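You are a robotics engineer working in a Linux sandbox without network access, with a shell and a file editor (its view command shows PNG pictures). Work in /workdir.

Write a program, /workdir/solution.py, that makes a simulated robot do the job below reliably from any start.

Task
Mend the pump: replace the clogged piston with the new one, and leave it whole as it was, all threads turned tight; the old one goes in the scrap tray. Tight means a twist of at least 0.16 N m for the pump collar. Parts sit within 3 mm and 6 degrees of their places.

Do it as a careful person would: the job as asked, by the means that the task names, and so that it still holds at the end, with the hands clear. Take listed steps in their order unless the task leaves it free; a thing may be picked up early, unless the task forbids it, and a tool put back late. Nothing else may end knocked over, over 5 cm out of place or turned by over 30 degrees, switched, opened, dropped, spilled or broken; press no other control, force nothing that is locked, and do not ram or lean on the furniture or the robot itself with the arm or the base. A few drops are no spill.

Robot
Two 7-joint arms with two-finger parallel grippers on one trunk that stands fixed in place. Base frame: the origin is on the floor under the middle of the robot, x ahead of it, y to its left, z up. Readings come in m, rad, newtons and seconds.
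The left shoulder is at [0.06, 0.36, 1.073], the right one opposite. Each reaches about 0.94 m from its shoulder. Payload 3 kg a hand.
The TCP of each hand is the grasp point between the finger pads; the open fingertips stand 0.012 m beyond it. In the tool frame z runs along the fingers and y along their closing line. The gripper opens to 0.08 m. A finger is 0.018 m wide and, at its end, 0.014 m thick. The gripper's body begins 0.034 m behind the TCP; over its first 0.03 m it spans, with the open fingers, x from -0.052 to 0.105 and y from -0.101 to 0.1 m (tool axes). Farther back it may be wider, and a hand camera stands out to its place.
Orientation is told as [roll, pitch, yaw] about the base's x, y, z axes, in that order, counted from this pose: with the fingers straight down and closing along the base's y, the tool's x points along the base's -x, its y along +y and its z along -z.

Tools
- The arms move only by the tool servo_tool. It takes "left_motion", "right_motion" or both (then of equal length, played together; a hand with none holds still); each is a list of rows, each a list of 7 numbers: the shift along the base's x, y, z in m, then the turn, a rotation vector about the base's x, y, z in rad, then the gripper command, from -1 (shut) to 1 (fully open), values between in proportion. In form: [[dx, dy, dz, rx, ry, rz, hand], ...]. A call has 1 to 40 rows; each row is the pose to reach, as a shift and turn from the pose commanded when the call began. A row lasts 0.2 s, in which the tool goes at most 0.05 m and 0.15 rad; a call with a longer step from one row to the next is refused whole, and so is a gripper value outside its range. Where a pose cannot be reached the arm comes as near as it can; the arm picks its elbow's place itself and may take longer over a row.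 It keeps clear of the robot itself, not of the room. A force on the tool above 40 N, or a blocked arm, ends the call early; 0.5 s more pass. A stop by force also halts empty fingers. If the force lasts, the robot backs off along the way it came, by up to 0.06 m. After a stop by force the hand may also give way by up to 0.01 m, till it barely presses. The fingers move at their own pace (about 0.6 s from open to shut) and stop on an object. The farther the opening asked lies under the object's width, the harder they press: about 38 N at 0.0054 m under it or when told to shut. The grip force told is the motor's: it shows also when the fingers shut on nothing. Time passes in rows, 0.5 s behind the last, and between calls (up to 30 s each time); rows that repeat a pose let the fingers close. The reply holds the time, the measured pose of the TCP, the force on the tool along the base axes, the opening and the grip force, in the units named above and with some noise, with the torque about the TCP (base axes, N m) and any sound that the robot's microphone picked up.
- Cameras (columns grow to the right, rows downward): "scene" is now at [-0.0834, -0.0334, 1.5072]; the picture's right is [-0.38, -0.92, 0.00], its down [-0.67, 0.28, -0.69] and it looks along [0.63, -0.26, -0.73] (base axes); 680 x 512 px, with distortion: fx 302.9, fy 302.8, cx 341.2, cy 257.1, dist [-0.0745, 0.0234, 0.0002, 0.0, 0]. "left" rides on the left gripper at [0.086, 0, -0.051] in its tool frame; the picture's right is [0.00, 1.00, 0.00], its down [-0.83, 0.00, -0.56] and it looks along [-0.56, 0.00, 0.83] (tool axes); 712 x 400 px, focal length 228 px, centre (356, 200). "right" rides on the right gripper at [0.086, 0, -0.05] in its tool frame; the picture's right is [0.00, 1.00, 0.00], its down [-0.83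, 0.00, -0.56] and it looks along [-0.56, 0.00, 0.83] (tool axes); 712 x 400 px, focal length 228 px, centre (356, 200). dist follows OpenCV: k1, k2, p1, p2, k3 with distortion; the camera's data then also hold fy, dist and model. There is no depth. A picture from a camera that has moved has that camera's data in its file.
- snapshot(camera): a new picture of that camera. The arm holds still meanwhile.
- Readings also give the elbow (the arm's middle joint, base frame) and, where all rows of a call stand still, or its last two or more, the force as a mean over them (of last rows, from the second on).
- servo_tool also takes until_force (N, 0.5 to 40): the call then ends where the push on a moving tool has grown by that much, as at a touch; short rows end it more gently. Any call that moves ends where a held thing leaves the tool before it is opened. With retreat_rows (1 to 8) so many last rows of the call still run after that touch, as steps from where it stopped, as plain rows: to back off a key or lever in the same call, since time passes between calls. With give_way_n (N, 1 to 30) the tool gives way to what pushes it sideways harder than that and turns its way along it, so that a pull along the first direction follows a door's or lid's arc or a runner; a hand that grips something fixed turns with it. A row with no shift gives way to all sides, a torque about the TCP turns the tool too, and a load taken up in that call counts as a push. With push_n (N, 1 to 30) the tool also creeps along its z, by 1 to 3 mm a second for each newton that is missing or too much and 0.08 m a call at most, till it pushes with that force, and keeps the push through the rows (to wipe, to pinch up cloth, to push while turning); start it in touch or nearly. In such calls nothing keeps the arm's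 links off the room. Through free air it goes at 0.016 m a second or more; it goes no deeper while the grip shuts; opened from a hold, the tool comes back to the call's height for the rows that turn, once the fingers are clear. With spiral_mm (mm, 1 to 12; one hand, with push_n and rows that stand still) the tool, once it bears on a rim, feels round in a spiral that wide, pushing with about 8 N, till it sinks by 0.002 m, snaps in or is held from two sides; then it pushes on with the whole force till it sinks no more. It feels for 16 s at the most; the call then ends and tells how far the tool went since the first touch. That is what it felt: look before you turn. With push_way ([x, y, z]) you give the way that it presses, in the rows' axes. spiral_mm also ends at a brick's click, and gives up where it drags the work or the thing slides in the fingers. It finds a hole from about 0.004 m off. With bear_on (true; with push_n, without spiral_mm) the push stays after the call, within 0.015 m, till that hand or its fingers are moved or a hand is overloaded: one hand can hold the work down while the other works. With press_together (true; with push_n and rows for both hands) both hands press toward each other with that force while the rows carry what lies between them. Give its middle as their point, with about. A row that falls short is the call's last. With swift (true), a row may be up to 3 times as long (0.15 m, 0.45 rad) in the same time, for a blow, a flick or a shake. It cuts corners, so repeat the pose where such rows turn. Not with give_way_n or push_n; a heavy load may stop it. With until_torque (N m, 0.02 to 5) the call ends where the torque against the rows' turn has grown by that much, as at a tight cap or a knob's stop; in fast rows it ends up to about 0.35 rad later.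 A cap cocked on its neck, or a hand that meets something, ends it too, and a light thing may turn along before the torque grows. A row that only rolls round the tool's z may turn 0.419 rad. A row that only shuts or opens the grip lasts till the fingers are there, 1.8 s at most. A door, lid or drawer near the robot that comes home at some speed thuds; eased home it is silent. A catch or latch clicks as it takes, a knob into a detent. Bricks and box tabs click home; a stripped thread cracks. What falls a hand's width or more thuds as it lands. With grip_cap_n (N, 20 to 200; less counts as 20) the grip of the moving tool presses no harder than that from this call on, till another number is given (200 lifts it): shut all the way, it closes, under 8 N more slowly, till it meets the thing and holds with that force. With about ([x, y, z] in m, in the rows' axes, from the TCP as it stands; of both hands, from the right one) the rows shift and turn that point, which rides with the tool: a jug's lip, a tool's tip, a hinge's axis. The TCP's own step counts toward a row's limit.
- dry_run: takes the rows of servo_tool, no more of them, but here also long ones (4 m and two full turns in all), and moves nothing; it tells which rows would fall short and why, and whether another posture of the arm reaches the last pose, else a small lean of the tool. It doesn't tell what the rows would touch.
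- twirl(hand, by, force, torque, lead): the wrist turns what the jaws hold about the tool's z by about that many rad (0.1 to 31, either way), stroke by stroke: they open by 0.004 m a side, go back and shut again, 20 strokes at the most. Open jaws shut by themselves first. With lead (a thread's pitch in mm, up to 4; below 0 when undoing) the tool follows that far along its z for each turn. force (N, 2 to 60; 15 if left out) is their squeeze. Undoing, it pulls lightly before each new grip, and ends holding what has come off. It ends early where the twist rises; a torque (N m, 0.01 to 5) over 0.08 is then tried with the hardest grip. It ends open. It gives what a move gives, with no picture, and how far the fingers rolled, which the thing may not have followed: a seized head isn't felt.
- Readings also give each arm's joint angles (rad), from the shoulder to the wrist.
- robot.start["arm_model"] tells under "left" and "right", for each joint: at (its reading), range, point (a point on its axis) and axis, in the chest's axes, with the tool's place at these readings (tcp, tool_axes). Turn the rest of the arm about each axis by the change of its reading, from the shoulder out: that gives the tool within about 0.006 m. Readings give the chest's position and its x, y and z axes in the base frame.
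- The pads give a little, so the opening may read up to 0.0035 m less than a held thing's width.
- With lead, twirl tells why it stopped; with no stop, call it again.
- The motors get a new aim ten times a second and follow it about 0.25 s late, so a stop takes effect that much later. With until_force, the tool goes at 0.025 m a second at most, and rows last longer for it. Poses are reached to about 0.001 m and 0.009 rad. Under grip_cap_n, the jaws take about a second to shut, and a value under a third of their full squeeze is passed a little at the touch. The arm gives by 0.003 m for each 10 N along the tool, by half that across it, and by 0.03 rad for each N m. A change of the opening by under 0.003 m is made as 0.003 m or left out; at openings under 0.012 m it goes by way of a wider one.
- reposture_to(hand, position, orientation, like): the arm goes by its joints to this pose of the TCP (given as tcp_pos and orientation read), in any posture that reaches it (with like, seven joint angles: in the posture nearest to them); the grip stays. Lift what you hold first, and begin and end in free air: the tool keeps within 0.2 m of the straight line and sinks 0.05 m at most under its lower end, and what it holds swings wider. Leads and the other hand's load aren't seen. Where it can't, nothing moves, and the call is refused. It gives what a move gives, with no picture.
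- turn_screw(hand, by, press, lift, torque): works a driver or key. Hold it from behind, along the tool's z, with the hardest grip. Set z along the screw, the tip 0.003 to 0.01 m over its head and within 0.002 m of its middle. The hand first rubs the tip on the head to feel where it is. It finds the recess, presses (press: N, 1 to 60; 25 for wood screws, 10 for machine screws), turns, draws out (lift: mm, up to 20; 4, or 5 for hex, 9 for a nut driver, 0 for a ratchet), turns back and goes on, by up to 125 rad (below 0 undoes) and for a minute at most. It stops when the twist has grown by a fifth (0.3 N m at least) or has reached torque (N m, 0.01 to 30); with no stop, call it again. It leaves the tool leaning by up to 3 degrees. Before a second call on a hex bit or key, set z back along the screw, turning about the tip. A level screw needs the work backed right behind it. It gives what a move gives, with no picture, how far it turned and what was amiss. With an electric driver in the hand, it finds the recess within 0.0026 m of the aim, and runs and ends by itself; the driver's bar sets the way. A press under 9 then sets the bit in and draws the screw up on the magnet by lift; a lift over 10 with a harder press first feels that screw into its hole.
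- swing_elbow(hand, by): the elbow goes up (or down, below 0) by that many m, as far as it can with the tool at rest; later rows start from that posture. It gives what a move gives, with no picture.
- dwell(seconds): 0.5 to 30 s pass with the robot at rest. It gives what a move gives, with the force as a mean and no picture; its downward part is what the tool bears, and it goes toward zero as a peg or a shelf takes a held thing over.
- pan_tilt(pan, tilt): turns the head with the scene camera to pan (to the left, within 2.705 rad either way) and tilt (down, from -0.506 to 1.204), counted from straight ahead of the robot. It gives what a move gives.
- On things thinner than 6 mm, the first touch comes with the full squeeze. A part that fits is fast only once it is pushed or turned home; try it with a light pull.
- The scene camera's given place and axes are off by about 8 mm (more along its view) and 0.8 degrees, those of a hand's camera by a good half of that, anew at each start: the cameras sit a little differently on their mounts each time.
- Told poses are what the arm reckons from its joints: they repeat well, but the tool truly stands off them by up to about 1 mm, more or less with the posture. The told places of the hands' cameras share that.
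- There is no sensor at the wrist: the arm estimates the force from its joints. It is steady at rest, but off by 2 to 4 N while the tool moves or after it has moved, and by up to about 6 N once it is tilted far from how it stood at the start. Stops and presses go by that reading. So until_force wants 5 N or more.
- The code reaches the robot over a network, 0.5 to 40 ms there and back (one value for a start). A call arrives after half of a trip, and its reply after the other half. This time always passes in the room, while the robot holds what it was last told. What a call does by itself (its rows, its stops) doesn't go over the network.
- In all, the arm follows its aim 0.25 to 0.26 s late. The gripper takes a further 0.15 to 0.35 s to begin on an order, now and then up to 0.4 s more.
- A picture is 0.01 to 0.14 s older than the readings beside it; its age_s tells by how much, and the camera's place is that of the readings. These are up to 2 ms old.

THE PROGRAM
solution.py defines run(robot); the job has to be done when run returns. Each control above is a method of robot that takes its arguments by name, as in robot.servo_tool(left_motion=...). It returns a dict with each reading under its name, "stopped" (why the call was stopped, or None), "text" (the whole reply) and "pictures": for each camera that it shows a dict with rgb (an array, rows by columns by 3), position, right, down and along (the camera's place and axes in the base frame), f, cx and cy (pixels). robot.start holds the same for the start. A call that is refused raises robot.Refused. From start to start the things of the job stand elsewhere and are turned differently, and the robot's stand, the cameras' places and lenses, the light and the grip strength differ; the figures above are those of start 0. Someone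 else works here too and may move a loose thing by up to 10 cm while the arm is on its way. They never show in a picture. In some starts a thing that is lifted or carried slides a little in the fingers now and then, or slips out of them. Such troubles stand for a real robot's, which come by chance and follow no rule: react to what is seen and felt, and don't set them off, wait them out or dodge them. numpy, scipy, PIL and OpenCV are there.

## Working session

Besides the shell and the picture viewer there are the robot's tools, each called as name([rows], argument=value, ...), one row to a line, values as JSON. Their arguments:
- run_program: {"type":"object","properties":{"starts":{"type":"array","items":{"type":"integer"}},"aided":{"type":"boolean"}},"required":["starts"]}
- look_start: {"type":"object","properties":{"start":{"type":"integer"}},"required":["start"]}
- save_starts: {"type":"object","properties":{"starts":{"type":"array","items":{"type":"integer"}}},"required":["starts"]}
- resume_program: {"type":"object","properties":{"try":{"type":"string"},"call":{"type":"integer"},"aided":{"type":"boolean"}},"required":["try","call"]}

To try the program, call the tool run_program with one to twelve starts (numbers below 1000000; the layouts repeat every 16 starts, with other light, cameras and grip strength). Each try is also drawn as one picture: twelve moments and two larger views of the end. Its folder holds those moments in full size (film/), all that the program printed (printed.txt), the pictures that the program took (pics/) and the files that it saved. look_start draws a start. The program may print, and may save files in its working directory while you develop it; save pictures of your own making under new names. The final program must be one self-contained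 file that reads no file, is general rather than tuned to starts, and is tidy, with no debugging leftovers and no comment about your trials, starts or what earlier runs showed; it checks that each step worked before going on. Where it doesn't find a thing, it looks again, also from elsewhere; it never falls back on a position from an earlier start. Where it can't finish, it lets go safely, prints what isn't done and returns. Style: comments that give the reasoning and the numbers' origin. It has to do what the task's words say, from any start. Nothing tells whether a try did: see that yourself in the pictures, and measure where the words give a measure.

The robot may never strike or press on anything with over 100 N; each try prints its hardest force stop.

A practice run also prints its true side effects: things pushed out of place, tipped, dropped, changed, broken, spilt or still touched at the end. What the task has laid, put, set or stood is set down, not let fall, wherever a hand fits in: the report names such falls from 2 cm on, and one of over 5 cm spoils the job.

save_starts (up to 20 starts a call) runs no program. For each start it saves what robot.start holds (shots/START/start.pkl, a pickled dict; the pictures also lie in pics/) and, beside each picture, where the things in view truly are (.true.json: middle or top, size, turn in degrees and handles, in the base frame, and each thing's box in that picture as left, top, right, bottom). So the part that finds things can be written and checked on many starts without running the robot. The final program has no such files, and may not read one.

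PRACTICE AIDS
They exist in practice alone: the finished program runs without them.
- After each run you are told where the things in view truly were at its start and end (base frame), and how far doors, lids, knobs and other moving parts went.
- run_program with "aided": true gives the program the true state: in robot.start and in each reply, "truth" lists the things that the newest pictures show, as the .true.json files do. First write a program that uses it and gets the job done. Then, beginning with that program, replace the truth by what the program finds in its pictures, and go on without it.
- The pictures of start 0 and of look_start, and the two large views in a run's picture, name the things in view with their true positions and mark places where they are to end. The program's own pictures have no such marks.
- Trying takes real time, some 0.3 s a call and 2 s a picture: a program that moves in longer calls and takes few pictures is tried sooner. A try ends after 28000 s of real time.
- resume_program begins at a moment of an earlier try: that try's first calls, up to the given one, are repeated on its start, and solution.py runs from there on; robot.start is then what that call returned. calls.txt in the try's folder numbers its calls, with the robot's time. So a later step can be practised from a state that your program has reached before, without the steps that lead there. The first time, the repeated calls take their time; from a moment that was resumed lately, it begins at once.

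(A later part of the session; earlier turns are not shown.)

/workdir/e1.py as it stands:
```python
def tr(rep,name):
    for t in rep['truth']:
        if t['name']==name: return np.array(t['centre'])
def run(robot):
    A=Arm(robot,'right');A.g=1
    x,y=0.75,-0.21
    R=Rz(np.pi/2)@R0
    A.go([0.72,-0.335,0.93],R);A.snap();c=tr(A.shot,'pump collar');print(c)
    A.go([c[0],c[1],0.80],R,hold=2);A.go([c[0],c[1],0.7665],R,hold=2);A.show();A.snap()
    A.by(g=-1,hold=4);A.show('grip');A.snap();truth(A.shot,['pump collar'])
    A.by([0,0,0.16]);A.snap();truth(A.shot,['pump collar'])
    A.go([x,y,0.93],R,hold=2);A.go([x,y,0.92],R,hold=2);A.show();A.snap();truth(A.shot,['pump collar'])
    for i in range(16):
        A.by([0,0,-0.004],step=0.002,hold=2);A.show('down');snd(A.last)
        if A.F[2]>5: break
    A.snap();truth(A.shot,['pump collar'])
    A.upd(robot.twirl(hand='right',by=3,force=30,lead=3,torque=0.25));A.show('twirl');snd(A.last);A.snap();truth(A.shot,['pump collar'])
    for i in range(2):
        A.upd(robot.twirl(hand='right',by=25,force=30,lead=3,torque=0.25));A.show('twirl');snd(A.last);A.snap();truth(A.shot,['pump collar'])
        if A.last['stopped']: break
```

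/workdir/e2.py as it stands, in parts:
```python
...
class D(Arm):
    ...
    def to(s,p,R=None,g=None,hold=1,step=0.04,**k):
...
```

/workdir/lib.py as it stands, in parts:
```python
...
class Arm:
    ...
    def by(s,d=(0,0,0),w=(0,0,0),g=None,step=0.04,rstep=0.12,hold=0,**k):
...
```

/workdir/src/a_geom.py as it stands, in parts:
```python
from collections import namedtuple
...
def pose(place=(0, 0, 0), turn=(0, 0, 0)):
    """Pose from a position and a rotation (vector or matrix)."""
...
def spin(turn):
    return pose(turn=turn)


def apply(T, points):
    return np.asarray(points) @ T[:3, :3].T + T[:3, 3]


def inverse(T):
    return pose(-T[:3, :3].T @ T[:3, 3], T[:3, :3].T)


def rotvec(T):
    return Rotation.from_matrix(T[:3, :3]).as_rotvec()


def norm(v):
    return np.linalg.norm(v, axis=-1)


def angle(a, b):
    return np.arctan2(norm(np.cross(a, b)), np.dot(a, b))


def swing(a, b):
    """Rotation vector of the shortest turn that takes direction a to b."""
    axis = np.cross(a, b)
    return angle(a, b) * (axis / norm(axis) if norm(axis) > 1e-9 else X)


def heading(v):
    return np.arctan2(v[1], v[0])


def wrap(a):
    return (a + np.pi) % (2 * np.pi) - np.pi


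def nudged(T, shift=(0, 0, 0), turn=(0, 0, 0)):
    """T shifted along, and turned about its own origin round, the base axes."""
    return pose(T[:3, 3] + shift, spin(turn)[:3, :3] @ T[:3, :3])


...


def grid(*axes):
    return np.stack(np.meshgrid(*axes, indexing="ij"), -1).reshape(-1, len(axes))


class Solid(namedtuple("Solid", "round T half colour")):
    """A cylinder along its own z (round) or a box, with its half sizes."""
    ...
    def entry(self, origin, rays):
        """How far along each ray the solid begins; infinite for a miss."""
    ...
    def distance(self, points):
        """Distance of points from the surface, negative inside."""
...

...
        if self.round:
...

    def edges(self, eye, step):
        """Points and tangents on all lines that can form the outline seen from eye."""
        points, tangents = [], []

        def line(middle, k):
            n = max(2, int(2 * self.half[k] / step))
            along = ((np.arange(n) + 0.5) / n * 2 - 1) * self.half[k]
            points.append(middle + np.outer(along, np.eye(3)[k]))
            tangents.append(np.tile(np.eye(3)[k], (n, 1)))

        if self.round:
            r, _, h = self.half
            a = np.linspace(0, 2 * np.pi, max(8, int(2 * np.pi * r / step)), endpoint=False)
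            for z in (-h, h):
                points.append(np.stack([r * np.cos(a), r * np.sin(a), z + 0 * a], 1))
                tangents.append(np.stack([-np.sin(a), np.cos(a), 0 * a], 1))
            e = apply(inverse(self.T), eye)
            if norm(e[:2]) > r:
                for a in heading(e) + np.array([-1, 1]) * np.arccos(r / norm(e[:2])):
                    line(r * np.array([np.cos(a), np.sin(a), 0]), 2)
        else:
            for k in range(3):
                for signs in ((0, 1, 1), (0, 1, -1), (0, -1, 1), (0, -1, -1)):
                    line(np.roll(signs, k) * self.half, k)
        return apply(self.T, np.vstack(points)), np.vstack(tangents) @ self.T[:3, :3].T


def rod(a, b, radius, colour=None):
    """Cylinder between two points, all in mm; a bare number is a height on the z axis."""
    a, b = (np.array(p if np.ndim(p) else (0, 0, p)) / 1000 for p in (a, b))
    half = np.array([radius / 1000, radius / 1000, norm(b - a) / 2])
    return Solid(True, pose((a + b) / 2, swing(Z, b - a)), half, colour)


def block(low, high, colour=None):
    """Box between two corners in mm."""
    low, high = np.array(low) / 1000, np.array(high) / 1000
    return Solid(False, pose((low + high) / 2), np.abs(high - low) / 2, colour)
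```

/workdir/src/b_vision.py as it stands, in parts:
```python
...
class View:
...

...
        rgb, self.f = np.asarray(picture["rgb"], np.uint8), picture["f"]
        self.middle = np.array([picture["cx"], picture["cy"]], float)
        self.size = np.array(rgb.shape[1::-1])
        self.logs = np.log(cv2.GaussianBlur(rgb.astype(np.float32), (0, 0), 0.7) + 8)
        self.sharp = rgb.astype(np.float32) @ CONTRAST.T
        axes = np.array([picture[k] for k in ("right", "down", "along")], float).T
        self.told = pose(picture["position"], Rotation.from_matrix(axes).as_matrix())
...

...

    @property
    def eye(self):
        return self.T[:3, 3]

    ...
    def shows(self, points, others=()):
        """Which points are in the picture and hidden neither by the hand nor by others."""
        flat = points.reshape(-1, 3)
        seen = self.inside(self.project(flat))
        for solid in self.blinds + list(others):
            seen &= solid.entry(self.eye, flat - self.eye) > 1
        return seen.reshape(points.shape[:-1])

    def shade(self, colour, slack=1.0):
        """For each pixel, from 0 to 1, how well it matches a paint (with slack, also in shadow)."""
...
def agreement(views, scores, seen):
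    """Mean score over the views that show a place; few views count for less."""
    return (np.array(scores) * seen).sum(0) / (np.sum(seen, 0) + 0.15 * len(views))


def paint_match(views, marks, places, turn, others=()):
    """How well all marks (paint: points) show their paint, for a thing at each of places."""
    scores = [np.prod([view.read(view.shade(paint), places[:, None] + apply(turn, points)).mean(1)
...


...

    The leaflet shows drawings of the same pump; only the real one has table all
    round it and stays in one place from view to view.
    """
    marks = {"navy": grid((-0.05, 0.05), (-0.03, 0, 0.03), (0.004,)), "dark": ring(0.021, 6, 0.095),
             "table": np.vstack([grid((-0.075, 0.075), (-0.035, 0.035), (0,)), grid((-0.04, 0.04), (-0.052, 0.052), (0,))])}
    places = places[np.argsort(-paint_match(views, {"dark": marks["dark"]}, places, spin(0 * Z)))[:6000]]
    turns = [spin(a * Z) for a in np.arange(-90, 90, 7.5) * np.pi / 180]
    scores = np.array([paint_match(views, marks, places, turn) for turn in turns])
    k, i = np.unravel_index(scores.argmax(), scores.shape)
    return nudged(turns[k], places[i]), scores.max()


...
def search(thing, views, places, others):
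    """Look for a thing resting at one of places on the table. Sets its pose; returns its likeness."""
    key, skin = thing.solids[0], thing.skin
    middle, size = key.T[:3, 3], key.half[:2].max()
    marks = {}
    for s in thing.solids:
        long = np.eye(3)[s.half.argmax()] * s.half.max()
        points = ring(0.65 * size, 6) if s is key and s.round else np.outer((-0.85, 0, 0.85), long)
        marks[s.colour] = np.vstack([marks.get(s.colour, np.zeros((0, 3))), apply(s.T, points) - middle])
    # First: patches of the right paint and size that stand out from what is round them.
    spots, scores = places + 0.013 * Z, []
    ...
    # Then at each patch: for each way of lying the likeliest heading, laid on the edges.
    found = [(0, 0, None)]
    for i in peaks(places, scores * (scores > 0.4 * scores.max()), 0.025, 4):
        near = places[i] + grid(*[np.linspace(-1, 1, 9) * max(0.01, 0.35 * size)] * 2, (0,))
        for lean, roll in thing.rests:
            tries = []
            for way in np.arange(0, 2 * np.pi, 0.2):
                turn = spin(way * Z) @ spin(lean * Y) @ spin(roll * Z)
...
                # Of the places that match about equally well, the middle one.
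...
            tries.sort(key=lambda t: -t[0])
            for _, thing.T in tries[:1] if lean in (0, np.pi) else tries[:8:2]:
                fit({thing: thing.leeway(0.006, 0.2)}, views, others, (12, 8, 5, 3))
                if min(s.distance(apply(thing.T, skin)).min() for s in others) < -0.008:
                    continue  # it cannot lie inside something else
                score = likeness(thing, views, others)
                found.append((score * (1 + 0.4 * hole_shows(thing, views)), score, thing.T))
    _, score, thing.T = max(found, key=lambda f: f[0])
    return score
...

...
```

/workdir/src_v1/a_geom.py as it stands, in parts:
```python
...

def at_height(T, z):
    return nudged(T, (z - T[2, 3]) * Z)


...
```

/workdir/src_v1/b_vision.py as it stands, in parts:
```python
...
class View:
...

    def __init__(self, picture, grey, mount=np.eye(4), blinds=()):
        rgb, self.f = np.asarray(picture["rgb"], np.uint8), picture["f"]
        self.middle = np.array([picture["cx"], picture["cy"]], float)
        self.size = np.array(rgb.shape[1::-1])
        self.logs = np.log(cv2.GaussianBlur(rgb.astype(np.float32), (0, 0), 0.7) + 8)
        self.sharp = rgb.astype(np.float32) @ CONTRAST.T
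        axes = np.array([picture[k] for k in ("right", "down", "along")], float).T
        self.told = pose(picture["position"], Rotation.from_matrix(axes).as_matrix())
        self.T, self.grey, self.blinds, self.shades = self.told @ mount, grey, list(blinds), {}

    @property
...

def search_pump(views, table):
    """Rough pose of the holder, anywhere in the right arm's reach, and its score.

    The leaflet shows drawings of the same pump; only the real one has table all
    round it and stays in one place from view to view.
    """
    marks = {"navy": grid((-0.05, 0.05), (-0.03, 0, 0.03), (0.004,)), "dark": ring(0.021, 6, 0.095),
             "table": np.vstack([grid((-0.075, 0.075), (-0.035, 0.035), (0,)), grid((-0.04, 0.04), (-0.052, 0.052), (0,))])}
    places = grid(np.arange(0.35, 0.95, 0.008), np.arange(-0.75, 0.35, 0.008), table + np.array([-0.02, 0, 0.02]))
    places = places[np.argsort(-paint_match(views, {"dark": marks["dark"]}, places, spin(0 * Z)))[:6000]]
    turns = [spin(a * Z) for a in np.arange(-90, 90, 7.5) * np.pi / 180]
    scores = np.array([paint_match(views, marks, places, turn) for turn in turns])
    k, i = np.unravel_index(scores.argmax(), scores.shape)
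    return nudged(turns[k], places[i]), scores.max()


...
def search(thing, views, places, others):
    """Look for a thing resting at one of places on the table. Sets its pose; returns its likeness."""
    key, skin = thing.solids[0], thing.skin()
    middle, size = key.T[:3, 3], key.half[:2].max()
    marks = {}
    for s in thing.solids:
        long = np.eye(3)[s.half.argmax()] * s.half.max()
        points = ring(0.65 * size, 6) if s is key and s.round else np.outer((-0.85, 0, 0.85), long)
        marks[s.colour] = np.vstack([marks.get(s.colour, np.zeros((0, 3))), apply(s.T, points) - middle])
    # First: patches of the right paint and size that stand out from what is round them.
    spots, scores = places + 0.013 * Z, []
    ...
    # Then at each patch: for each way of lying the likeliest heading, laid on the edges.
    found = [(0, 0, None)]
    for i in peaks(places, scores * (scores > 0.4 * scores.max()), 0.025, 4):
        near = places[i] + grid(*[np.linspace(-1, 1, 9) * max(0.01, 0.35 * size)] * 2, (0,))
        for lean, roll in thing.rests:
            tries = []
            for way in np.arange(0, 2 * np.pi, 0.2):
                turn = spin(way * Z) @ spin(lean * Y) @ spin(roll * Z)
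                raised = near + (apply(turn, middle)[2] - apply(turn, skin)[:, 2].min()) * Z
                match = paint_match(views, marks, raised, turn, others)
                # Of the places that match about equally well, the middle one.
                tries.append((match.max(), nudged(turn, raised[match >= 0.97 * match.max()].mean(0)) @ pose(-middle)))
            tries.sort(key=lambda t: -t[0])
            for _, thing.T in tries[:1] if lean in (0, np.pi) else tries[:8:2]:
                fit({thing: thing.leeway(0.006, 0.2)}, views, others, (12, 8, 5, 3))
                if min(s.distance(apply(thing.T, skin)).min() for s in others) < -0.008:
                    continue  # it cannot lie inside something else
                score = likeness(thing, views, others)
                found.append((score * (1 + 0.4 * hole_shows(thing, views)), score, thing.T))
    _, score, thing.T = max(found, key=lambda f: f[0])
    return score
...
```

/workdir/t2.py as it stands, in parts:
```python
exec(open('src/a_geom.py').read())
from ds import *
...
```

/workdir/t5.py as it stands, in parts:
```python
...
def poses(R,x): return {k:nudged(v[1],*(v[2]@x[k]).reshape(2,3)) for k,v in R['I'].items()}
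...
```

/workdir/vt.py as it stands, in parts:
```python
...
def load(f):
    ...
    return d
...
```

View /workdir/v/a.png

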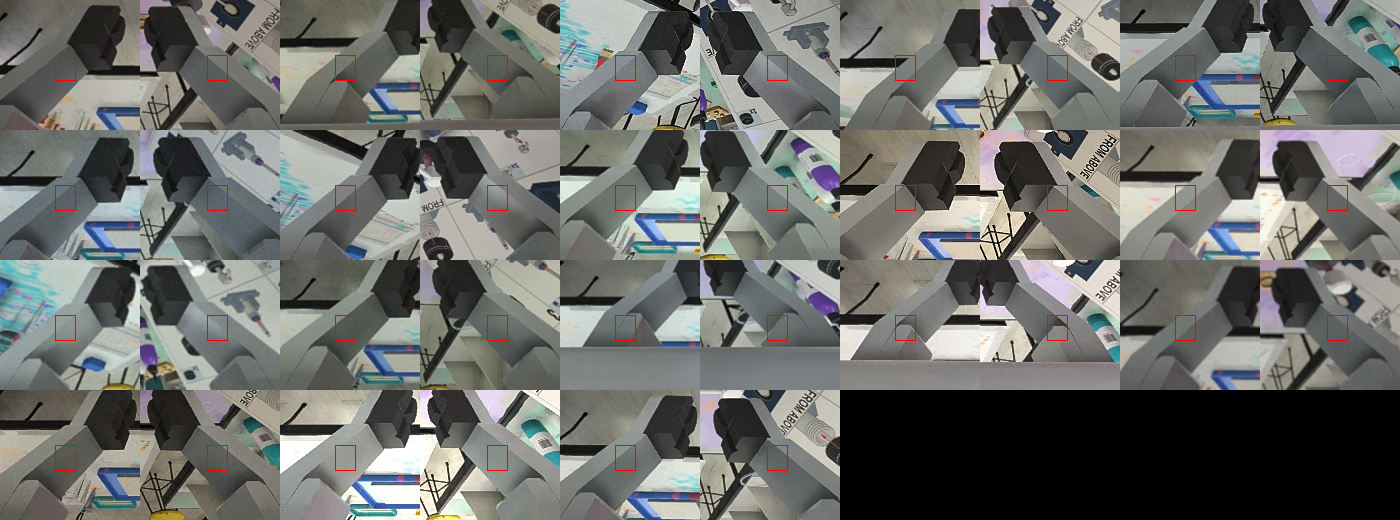

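```bash
cd /workdir; cp -r src src_v1; python3 - <<'E'
import re
p='src/a_geom.py';s=open(p).read()
s=s.replace('''def at_height(T, z):
    return nudged(T, (z - T[2, 3]) * Z)
''','''def raised(T, by):
    return nudged(T, by * Z)


def grid(*axes):
    return np.stack(np.meshgrid(*axes, indexing="ij"), -1).reshape(-1, len(axes))
''')
s=s.replace('''    def edges(self, eye, step):''','''    def skin(self, step):
        """Points all over the surface."""
        points = grid(*[np.linspace(-h, h, int(2 * h / step) + 2) for h in self.half])
        if self.round:
            points[:, :2] *= self.half[0] / np.maximum(norm(points[:, :2]), self.half[0])[:, None]
        points = apply(self.T, points)
        return points[self.distance(points) > -1e-6]

    def edges(self, eye, step):''')
open(p,'w').write(s)

p='src/b_vision.py';s=open(p).read()
s=s.replace('''def grid(*axes):
    return np.stack(np.meshgrid(*axes, indexing="ij"), -1).reshape(-1, len(axes))


''','')
s=s.replace('''    def __init__(self, picture, grey, mount=np.eye(4), blinds=()):''','''    def __init__(self, picture, grey, mount, blinds):''')
s=s.replace('''        self.T, self.grey, self.blinds, self.shades = self.told @ mount, grey, list(blinds), {}
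''','''        self.T, self.grey, self.blinds, self.shades = self.told @ mount, grey, blinds, {}

    def own_grey(self):
        """Grey as this camera shows it: the cast of the open fingers, at the picture's brightness."""
        fingers = np.median(self.logs[325:350, np.r_[185:205, 507:527]], (0, 1))
        return fingers - fingers.mean() + np.percentile(self.logs.mean(2), 75)
''')
s=s.replace("key, skin = thing.solids[0], thing.skin()","key, skin = thing.solids[0], thing.skin")
s=s.replace('''                raised = near + (apply(turn, middle)[2] - apply(turn, skin)[:, 2].min()) * Z
                match = paint_match(views, marks, raised, turn, others)
                # Of the places that match about equally well, the middle one.
                tries.append((match.max(), nudged(turn, raised[match >= 0.97 * match.max()].mean(0)) @ pose(-middle)))
''','''                middles = near + (apply(turn, middle)[2] - apply(turn, skin)[:, 2].min()) * Z
                match = paint_match(views, marks, middles, turn, others)
                # Of the places that match about equally well, the middle one.
                tries.append((match.max(), nudged(turn, middles[match >= 0.97 * match.max()].mean(0)) @ pose(-middle)))
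''')
s=s.replace('''def search_pump(views, table):
    """Rough pose of the holder, anywhere in the right arm's reach, and its score.
''','''def search_pump(views, places):
    """Rough pose of the holder, at one of places, and its score.
''')
s=s.replace('''    places = grid(np.arange(0.35, 0.95, 0.008), np.arange(-0.75, 0.35, 0.008), table + np.array([-0.02, 0, 0.02]))
''','')
s+='''

def map_table(views, frame, others):
    """Places on the table's plane, and how far each lies inside its painted top (outside: below 0)."""
    step, xs, ys = 0.005, np.arange(-0.5, 0.5, 0.005), np.arange(-0.4, 0.4, 0.005)
    places = apply(frame, grid(xs, ys, (0,)))
    painted = agreement(views, [v.read(v.shade("table"), places) for v in views], [v.shows(places, others) for v in views])
    patches, _ = ndimage.label(ndimage.binary_opening(painted.reshape(len(xs), -1) > 0.3, iterations=2))
    sizes = np.bincount(patches.ravel()) * (np.arange(patches.max() + 1) > 0)
    # The top is convex, so the hull of its large patches also covers stains and what stands on it.
    cells = np.argwhere(sizes[patches] > 0.15 * sizes.max())[:, ::-1].astype(np.int32)
    top = np.pad(cv2.fillConvexPoly(np.zeros(patches.shape, np.uint8), cv2.convexHull(cells), 1), 1) > 0
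    inside = ndimage.distance_transform_edt(top) - ndimage.distance_transform_edt(~top)
    return places, step * inside[1:-1, 1:-1].ravel()
'''
open(p,'w').write(s)
E
cat > src/a_things.py <<'E'


# ----------------------------------------------------------------------------
# The things of the job and the hand. Sizes (mm) are the parts' own, measured
# from close pictures; each thing's origin is the middle of its underside.
# ----------------------------------------------------------------------------
def freedom(shift, turn, axes=np.eye(4)):
    """How far a pose may be off (one sigma), along and about the given axes."""
    return np.kron(np.eye(2), axes[:3, :3]) * np.r_[np.ones(3) * shift, np.ones(3) * turn]


class Thing:
    """A rigid thing: solids in its own frame, and its pose T while that is known.

    The first solid is the one that it is looked for by. rests are the ways it
    can lie on a flat top, each as (lean of its axis, turn about that axis).
    hole is the height of the face that has a hole in its middle.
    """

    def __init__(self, name, solids, rests=((0, 0),), hole=None, T=None):
        self.name, self.solids, self.rests, self.hole, self.T = name, solids, rests, hole, T
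        self.skin = np.vstack([s.skin(0.006) for s in solids])

    def placed(self, T=None):
        return [s.placed(self.T if T is None else T) for s in self.solids]

    def middle(self):
        return apply(self.T, self.skin.mean(0))

    def resting(self, place, way, rest=(0, 0)):
        """Its pose when it rests on a top with its middle over place, turned by way."""
        turn = spin(way * Z) @ spin(rest[0] * Y) @ spin(rest[1] * Z)
        x, y, _ = apply(turn, self.solids[-1].T[2, 3] / 2 * Z)
        return nudged(turn, place - (x, y, apply(turn, self.skin)[:, 2].min()))

    def leeway(self, shift, turn):
        """Freedom of a resting thing: along and round on the top, hardly up or over."""
        tipped = 0.005 if abs(self.T[2, 2]) > 0.999 else 0.08
        return freedom((shift, shift, 0.0005 + 0.03 * tipped), (tipped, tipped, turn))


class Part(Thing):
    """A part of the pump, taken across its axis at one of holds (heights on the axis).

    seat is the height of its underside over the table in the whole pump.
    """

    def __init__(self, name, solids, rests, hole, width, holds, seat):
        super().__init__(name, solids, rests, hole)
        self.width, self.holds, self.seat = width, holds, seat
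        self.round = all(norm(s.T[:2, 3]) < 1e-6 for s in solids)


def piston(name, foot, stem):
    solids = [rod(0, 15, 15.1, foot), rod(15, 73, 7.1, stem), rod(73, 83.8, 5, stem), rod(83.8, 85, 3.8, stem)]
    # Lying, it rests on foot and tip, so its axis dips by 6 degrees.
    return Part(name, solids, ((0, 0), (1.68, 0)), None, 0.0142, (0.063, 0.045, 0.028), 0.058)


def collar():
    solids = [rod(0, 17, 26.3, "dark"), rod(17, 20, 26.7, "dark")]
    return Part("collar", solids, ((0, 0), (np.pi, 0), (np.pi / 2, 0)), 0.0185, 0.053, (0.019, 0.010, 0.003), 0.0835)


def head():
    """The spout points along x; with the head on its side, the spout's end touches the table too."""
    solids = [rod(0, 20.8, 16.1, "white"), rod((10, 0, 17), (47, 0, 17), 4.5, "white"),
              rod((46, 0, 17), (52.2, 0, 8), 4.5, "white"), rod(20.8, 24, 13.6, "white")]
    rests = (0, 0), (np.pi, 0), (np.pi / 2, 1.33), (np.pi / 2, -1.33)
    return Part("head", solids, rests, 0, 0.0322, (0.0155, 0.008), 0.132)


HOLDER = [block((-60.7, -40.5, 0), (60.7, 40.5, 6), "navy"), block((-82.6, -12.3, 0), (82.6, 12.3, 1.5), "navy"),
          block((21, -20.3, 6), (41.6, 20.3, 59.5), "navy"), block((-41.6, -20.3, 6), (-21, 20.3, 59.5), "navy"),
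          rod(32, 87, 20.4, "white"), rod(87, 97.5, 22.2, "white")]
TRAY = [block((-82, -56, 0), (82, 56, 4), "red"),
        block((-85, -60, 4), (85, -54, 28), "red"), block((-85, 54, 4), (85, 60, 28), "red"),
        block((-85, -54, 4), (-79, 54, 28), "red"), block((79, -54, 4), (85, 54, 28), "red")]
CUP = [rod(2, 11, 20, "brass"), block((-30, -26, 0), (30, 26, 2), "brass")]

RIM, PISTON_LENGTH, COLLAR_HEIGHT, TRAY_FLOOR = 0.1005, 0.085, 0.020, 0.004  # in m, like all below
PITCH = 0.003  # of the collar's right-hand thread, which takes three turns
PALM, FULLY_OPEN = 0.034, 0.08  # from the robot's data sheet


def hand_solids(opening):
    """The hand in the tool frame: pads, fingers, body, camera and wrist."""
    gap = 500 * opening
    pads = [block((-9, s * gap, -3), (9, s * (gap + 15), 12), "dark") for s in (-1, 1)]
    fingers = [rod((0, s * (gap + 14), -3), (0, s * (gap + 31), -40), 10, "white") for s in (-1, 1)]
    return pads + fingers + [block((-52, -101, -110), (33, 101, -34)), block((33, -22, -130), (112, 22, -36)),
                             rod(-110, -270, 65)]
E
cat > src/c_motion.py <<'E'


# ----------------------------------------------------------------------------
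# Moving. The hand comes to things and leaves them straight up and down, so a
# map of heights is enough to keep it clear of them.
# ----------------------------------------------------------------------------
class Mishap(Exception):
    """A step went wrong in a way that a fresh look and another go may mend."""


class Stuck(Exception):
    """The job cannot be finished."""


class Relief:
    """The height of the table and the solids on it, each widened by a margin."""
    CELL, CELLS = 0.003, 600

    def __init__(self, centre, solids, margin):
        self.corner = centre[:2] - self.CELL * self.CELLS / 2
        top = np.full((self.CELLS, self.CELLS), centre[2], np.float32)
        for solid in solids:
            extent = np.abs(solid.T[:2, :3]) @ solid.half
            low, high = self.cells(solid.T[:2, 3] + np.outer((-1, 1), extent))
            i, j = grid(*map(np.arange, low, high + 1)).T
            sky = solid.T[:3, 3] + 100 * Z  # far enough for the rays to be upright
            floor = np.column_stack([self.corner + self.CELL * np.column_stack([i, j]), 0 * i])
            top[i, j] = np.maximum(top[i, j], sky[2] * (1 - solid.entry(sky, floor - sky)))
        across = 2 * round(margin / self.CELL) + 1
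        self.top = cv2.dilate(top, cv2.getStructuringElement(cv2.MORPH_ELLIPSE, (across, across)))

    def cells(self, points):
        return np.clip((points[:, :2] - self.corner) / self.CELL + 0.5, 0, self.CELLS - 1).astype(int)

    def under(self, points):
        return self.top[tuple(self.cells(points).T)]

    def clearance(self, points):
        return (points[:, 2] - self.under(points)).min()


DOWN = spin(np.pi * Y)  # the tool at orientation (0, 0, 0)


@lru_cache(None)
def hand_skin(opening):
    solids = hand_solids(opening)
    return np.vstack([s.skin(step) for s, step in zip(solids, (0.006, 0.006, 0.008, 0.008, 0.013, 0.013, 0.025))])


class Arm:
    """One arm: what it can reach, and moves along paths of tool poses."""
    # From arm_model: the wrist joint lies 0.207 m behind the TCP and 0.088 m off
    # the tool's axis; upper arm and forearm are 0.327 and 0.393 m long.
    WRIST, UPPER, FORE = np.array([-0.088, 0, 0.207]), 0.327, 0.393
    # The last joint's range as the hand's yaw, counted from the arm's own bearing, less 0.15 rad.
    YAWS = -1.92, 3.5
    FOREARM = rod((55, 0, -45), (-190, 0, 160), 70).skin(0.025)

    def __init__(self, robot, side):
        self.robot, self.side, self.reading, self.gap = robot, side, robot.start, FULLY_OPEN
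        self.shoulder = np.array([0.06, 0.36 if side == "left" else -0.36, 1.073])

    def read(self, name):
        return np.array(self.reading[f"{self.side}_{name}"])

    @property
    def tool(self):
        return pose(self.read("tcp_pos"), Rotation.from_euler("xyz", self.read("orientation")).as_matrix()) @ DOWN

    def bearing(self, place):
        return heading(place - self.shoulder)

    def facing(self, place, yaw, lean=0.0):
        """Tool pose at place, with yaw counted from the arm's bearing and the fingers leant outward."""
        return pose(place, self.bearing(place) * Z) @ spin(-lean * Y) @ spin(yaw * Z) @ DOWN

    def split(self, T):
        """A tool pose as position, lean (a rotation vector) and yaw, unwrapped to the last joint's range."""
        lean, middle = swing(-Z, T[:3, 2]), self.bearing(T[:3, 3]) + np.mean(self.YAWS)
        return np.r_[T[:3, 3], lean, middle + wrap(heading((spin(-lean) @ T @ DOWN)[:, 0]) - middle)]

    def wrist(self, T):
        """The wrist joint's frame: x away from the shoulder, z up the tool."""
        return pose(T[:3, 3], swing(-Z, T[:3, 2])) @ spin(self.bearing(T[:3, 3]) * Z) @ pose(self.WRIST)

    def strain(self, T):
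        """How awkward a tool pose is with the elbow up; infinite where it is out of reach."""
        wrist = self.wrist(T)
        span = wrist[:3, 3] - self.shoulder
        length = norm(span)
        if not 0.3 < length < 0.695:
            return np.inf
        # The forearm's direction in the wrist's frame; its axis dips 0.21 rad more than the bone.
        bend = np.arccos((length ** 2 + self.FORE ** 2 - self.UPPER ** 2) / (2 * length * self.FORE))
        dip = np.arcsin(-span[2] / length) + bend + 0.21
        ahead, aside, _ = apply(spin(heading(span) * Z) @ spin(dip * Y), X) @ wrist[:3, :3]
        # Past straight, the wrist bends only 0.58 rad more, and hardly sideways.
        if ahead < -0.48 or (ahead < 0.15 and abs(aside) > 0.2):
            return np.inf
        yaw = self.split(T)[6] - self.bearing(T[:3, 3]) - np.arctan2(aside, max(ahead, 0.3))
        if not self.YAWS[0] < yaw < self.YAWS[1]:
            return np.inf
        return angle(T[:3, 2], -Z) ** 2 + 0.02 * abs(yaw - 0.3) + 10 * max(0, length - 0.67)

    def body(self, T, opening):
        """Points all over hand, wrist and forearm."""
        forearm = pose(self.wrist(T)[:3, 3], self.bearing(T[:3, 3]) * Z)
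        return np.vstack([apply(T, hand_skin(round(opening, 3))), apply(forearm, self.FOREARM)])

    def path(self, start, goal, step=0.03):
        """Poses from start to goal; the yaw goes the way round that the last joint allows."""
        a, b = self.split(start), self.split(goal)
        n = int(max(norm((b - a)[:3]) / step, (norm((b - a)[3:6]) + abs(b - a)[6]) / 0.13)) + 1
        return [pose(s[:3], s[3:6]) @ spin(s[6] * Z) @ DOWN for s in np.linspace(a, b, n + 1)]

    def rows(self, start, poses):
        """Rows that lead from start through poses, with the turns unwrapped."""
        rows, turn = [], np.zeros(3)
        for T in poses:
            short = rotvec(T @ inverse(start))
            turn = min(short, short * (1 - 2 * np.pi / max(norm(short), 1e-9)), key=lambda t: norm(t - turn))
            rows.append([*map(float, T[:3, 3] - start[:3, 3]), *map(float, turn), 2 * self.gap / FULLY_OPEN - 1])
        return rows

    def reaches(self, goal):
        """Whether the robot itself says that it gets from here to goal."""
        start = self.tool
        rows = self.rows(start, self.path(start, goal)[::-3][::-1])
        return "fall short" not in self.robot.dry_run(**{f"{self.side}_motion": rows})["text"]

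    def heed(self, reply):
        """Take in a reply. True if the call ended at the touch or twist asked for."""
        self.reading, stop = reply, reply["stopped"]
        if stop and "asked" not in stop:
            raise Mishap(stop)
        return bool(stop)

    def play(self, rows, **options):
        return self.heed(self.robot.servo_tool(**{f"{self.side}_motion": rows}, **options))

    def move(self, goal, step=0.03, **options):
        """Go to goal, step m a row. True if it stopped on the way, as options asked."""
        path = self.path(self.tool, goal, step)
        for k in range(0, len(path) - 1, 22):  # less than half a turn in a call
            rows = self.rows(path[k], path[k + 1:k + 23])
            if self.play(rows + rows[-1:], **options):
                return True
        return False

    def shift(self, by=(0, 0, 0), roll=0.0, step=0.03, pace=0.4, **options):
        """Shift and turn about the upright from the pose last commanded, which holds under a load."""
        n = int(max(norm(np.array(by)) / step, abs(roll) / pace)) + 1
        rows = np.linspace(0, np.r_[by, 0, 0, roll], n + 1)[1:].tolist()
        return self.play([row + [2 * self.gap / FULLY_OPEN - 1] for row in rows], **options)

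    def fingers(self, gap):
        """Open or shut the fingers; returns the opening that they come to."""
        if gap != self.gap:
            self.gap = min(gap, FULLY_OPEN)
            self.shift()
        return float(self.read("opening"))
E
sed -i 's/^from collections import namedtuple/from collections import namedtuple\nfrom functools import lru_cache/' src/a_geom.py; grep -rh "fall short" runs/*/printed.txt | head -3
```

```text
{'stopped': None, 'text': 'right hand would fall short: row 2 (row 2: the arm is stretched; short by 0.177 m and 0.0 rad; no clear posture reaches the last pose from here)', 'right hand would fall short': 'row 2 (row 2: the arm is stretched; short by 0.177 m and 0.0 rad; no clear posture reaches the last pose from here)', 'truth': [{'name': 'new piston', 'centre': [0.855, -0.22, 0.782], 'size': [0.03, 0.03, 0.085], 'yaw': -111.0, 'tilt': 0, 'foot_top_z': [0.74, 0.825]}, {'name': 'pump collar', 'centre': [0.7, -0.11, 0.834], 'size': [0.054, 0.054, 0.02], 'yaw': 0.0, 'tilt': 0, 'foot_top_z': [0.824, 0.844]}, {'name': 'pump head', 'centre': [0.501, -0.24, 0.752], 'size': [0.032, 0.072, 0.024], 'yaw': 0.0, 'tilt': 0, 'foot_top_z': [0.74, 0.764]}, {'name': 'clogged piston', 'centre': [0.7, -0.11, 0.84], 'size': [0.03, 0.03, 0.085], 'yaw': 0.0, 'tilt': 0, 'foot_top_z': [0.798, 0.883]}, {'name': 'scrap', 'top': [0.44, -0.11, 0.744], 'size': [0.154, 0.104], 'yaw': 0.0}, {'name': 'leaflet', 'centre': [0.706, 0.085, 0.873], 'size': [0.42, 0.193, 0.265], 'yaw': -1.0, 'tilt': 0, 'foot_top_z': [0.74, 1.005]}, {'name': 'scrap tray', 'centre': [0.44, -0.11, 0.755], 'size': [0.17, 0.12, 0.03], 'yaw': 0.0, 'tilt': 0, 'foot_top_z': [0.74, 0.77]}, {'name': 'splash guard', 'centre': [0.36, 0.512, 0.793], 'size': [0.234, 0.005, 0.095], 'yaw': -180.0, 'tilt':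 0, 'foot_top_z': [0.746, 0.841]}, {'name': 'splash guard', 'centre': [0.36, 0.478, 0.793], 'size': [0.234, 0.005, 0.095], 'yaw': -180.0, 'tilt': 0, 'foot_top_z': [0.746, 0.841]}, {'name': 'splash guard', 'centre': [0.36, 0.547, 0.793], 'size': [0.234, 0.005, 0.095], 'yaw': -180.0, 'tilt': 0, 'foot_top_z': [0.746, 0.841]}, {'name': 'splash guard', 'centre': [0.36, 0.443, 0.793], 'size': [0.234, 0.005, 0.095], 'yaw': -180.0, 'tilt': 0, 'foot_top_z': [0.746, 0.841]}, {'name': 'leaflet', 'centre': [0.655, 0.301, 0.873], 'size': [0.42, 0.193, 0.265], 'yaw': -180.0, 'tilt': 0, 'foot_top_z': [0.74, 1.005]}], 'pictures': {}}
```

```bash
cd /workdir; grep -n "twirl" e1.py e2base.py e3.py | head; for r in 003 004 005 006 007 008 009 010; do echo "== $r"; grep -h -i "twirl" runs/${r}_*/calls.txt | cut -c1-170 | head -5;  grep -h -i "rolled\|thread\|twist" runs/${r}_*/printed.txt | cut -c1-220 | head -6; done; grep -h "twirl\|proof\|rolled\|twist\|>" runs/013_start2/printed.txt | cut -c1-230
```

```text
e1.py:17:    A.upd(robot.twirl(hand='right',by=3,force=30,lead=3,torque=0.25));A.show('twirl');snd(A.last);A.snap();truth(A.shot,['pump collar'])
e1.py:19:        A.upd(robot.twirl(hand='right',by=25,force=30,lead=3,torque=0.25));A.show('twirl');snd(A.last);A.snap();truth(A.shot,['pump collar'])
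== 003
== 004
== 005
== 006
== 007
39 67.5 s twirl
41 96.4 s twirl
43 115.3 s twirl
45 144.1 s twirl
47 173.4 s twirl
     > fingers rolled: -3.002
     > fingers rolled: -3.002
     > fingers rolled: -3.002
     > fingers rolled: -3.002
     > fingers rolled: -3.002
twirl t 189.9 p [0.7501, -0.2098, 0.8647] o [-0.003, 0.002, -2.437] F [-2.7, -0.7, 1.2] T [-0.13, -0.27, 0.19] op 0.0526 gf 28.0 q [-0.307, 0.86, 0.667, 1.517, -0.597, 0.976, -3.316] stop it has come off its thread and i
== 008
39 67.5 s twirl
41 96.4 s twirl
43 115.3 s twirl
45 144.1 s twirl
47 173.4 s twirl
== 009
39 67.5 s twirl
41 96.4 s twirl
43 115.3 s twirl
45 144.1 s twirl
47 173.4 s twirl
== 010
39 67.5 s twirl
41 96.4 s twirl
43 115.3 s twirl
45 144.1 s twirl
47 173.4 s twirl
     > fingers rolled: 0.0
     > fingers rolled: 0.0
twirl t 226.2 p [ 0.7006 -0.2906  0.8515] yaw 0.443 Tz -0.17 F [-1.2 -0.4  0.4] op 0.0665 q [-0.115, 0.595, 0.237, 1.836, -0.182, 0.742, -0.225]
     > fingers rolled: 6.004
     > strokes: 3
twirl t 242.1 p [ 0.7007 -0.2904  0.8536] yaw -0.998 Tz -0.16 F [-0.1 -0.9 -2. ] op 0.0658 q [0.154, 0.572, -0.047, 1.847, 0.035, 0.723, 1.086]
     > fingers rolled: 1.117
     > strokes: 3
     > stopped: the twist at the wrist rose to the torque asked for
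proof t 244.9 p [ 0.7006 -0.2904  0.8536] yaw -1.019 Tz -0.14 F [ 0.3 -1.  -2. ] op 0.0517 q [0.157, 0.574, -0.051, 1.845, 0.038, 0.724, 1.105]
     > stopped in row 3 (right hand): the torque grew by the amount asked; the commanded pose is now the measured one
collar_proof t 244.9 tcp [ 0.7006 -0.2904  0.8536] op 0.0517 28.8 | [0.7, -0.29, 0.834] -176.0 0
     > heard: snap
```

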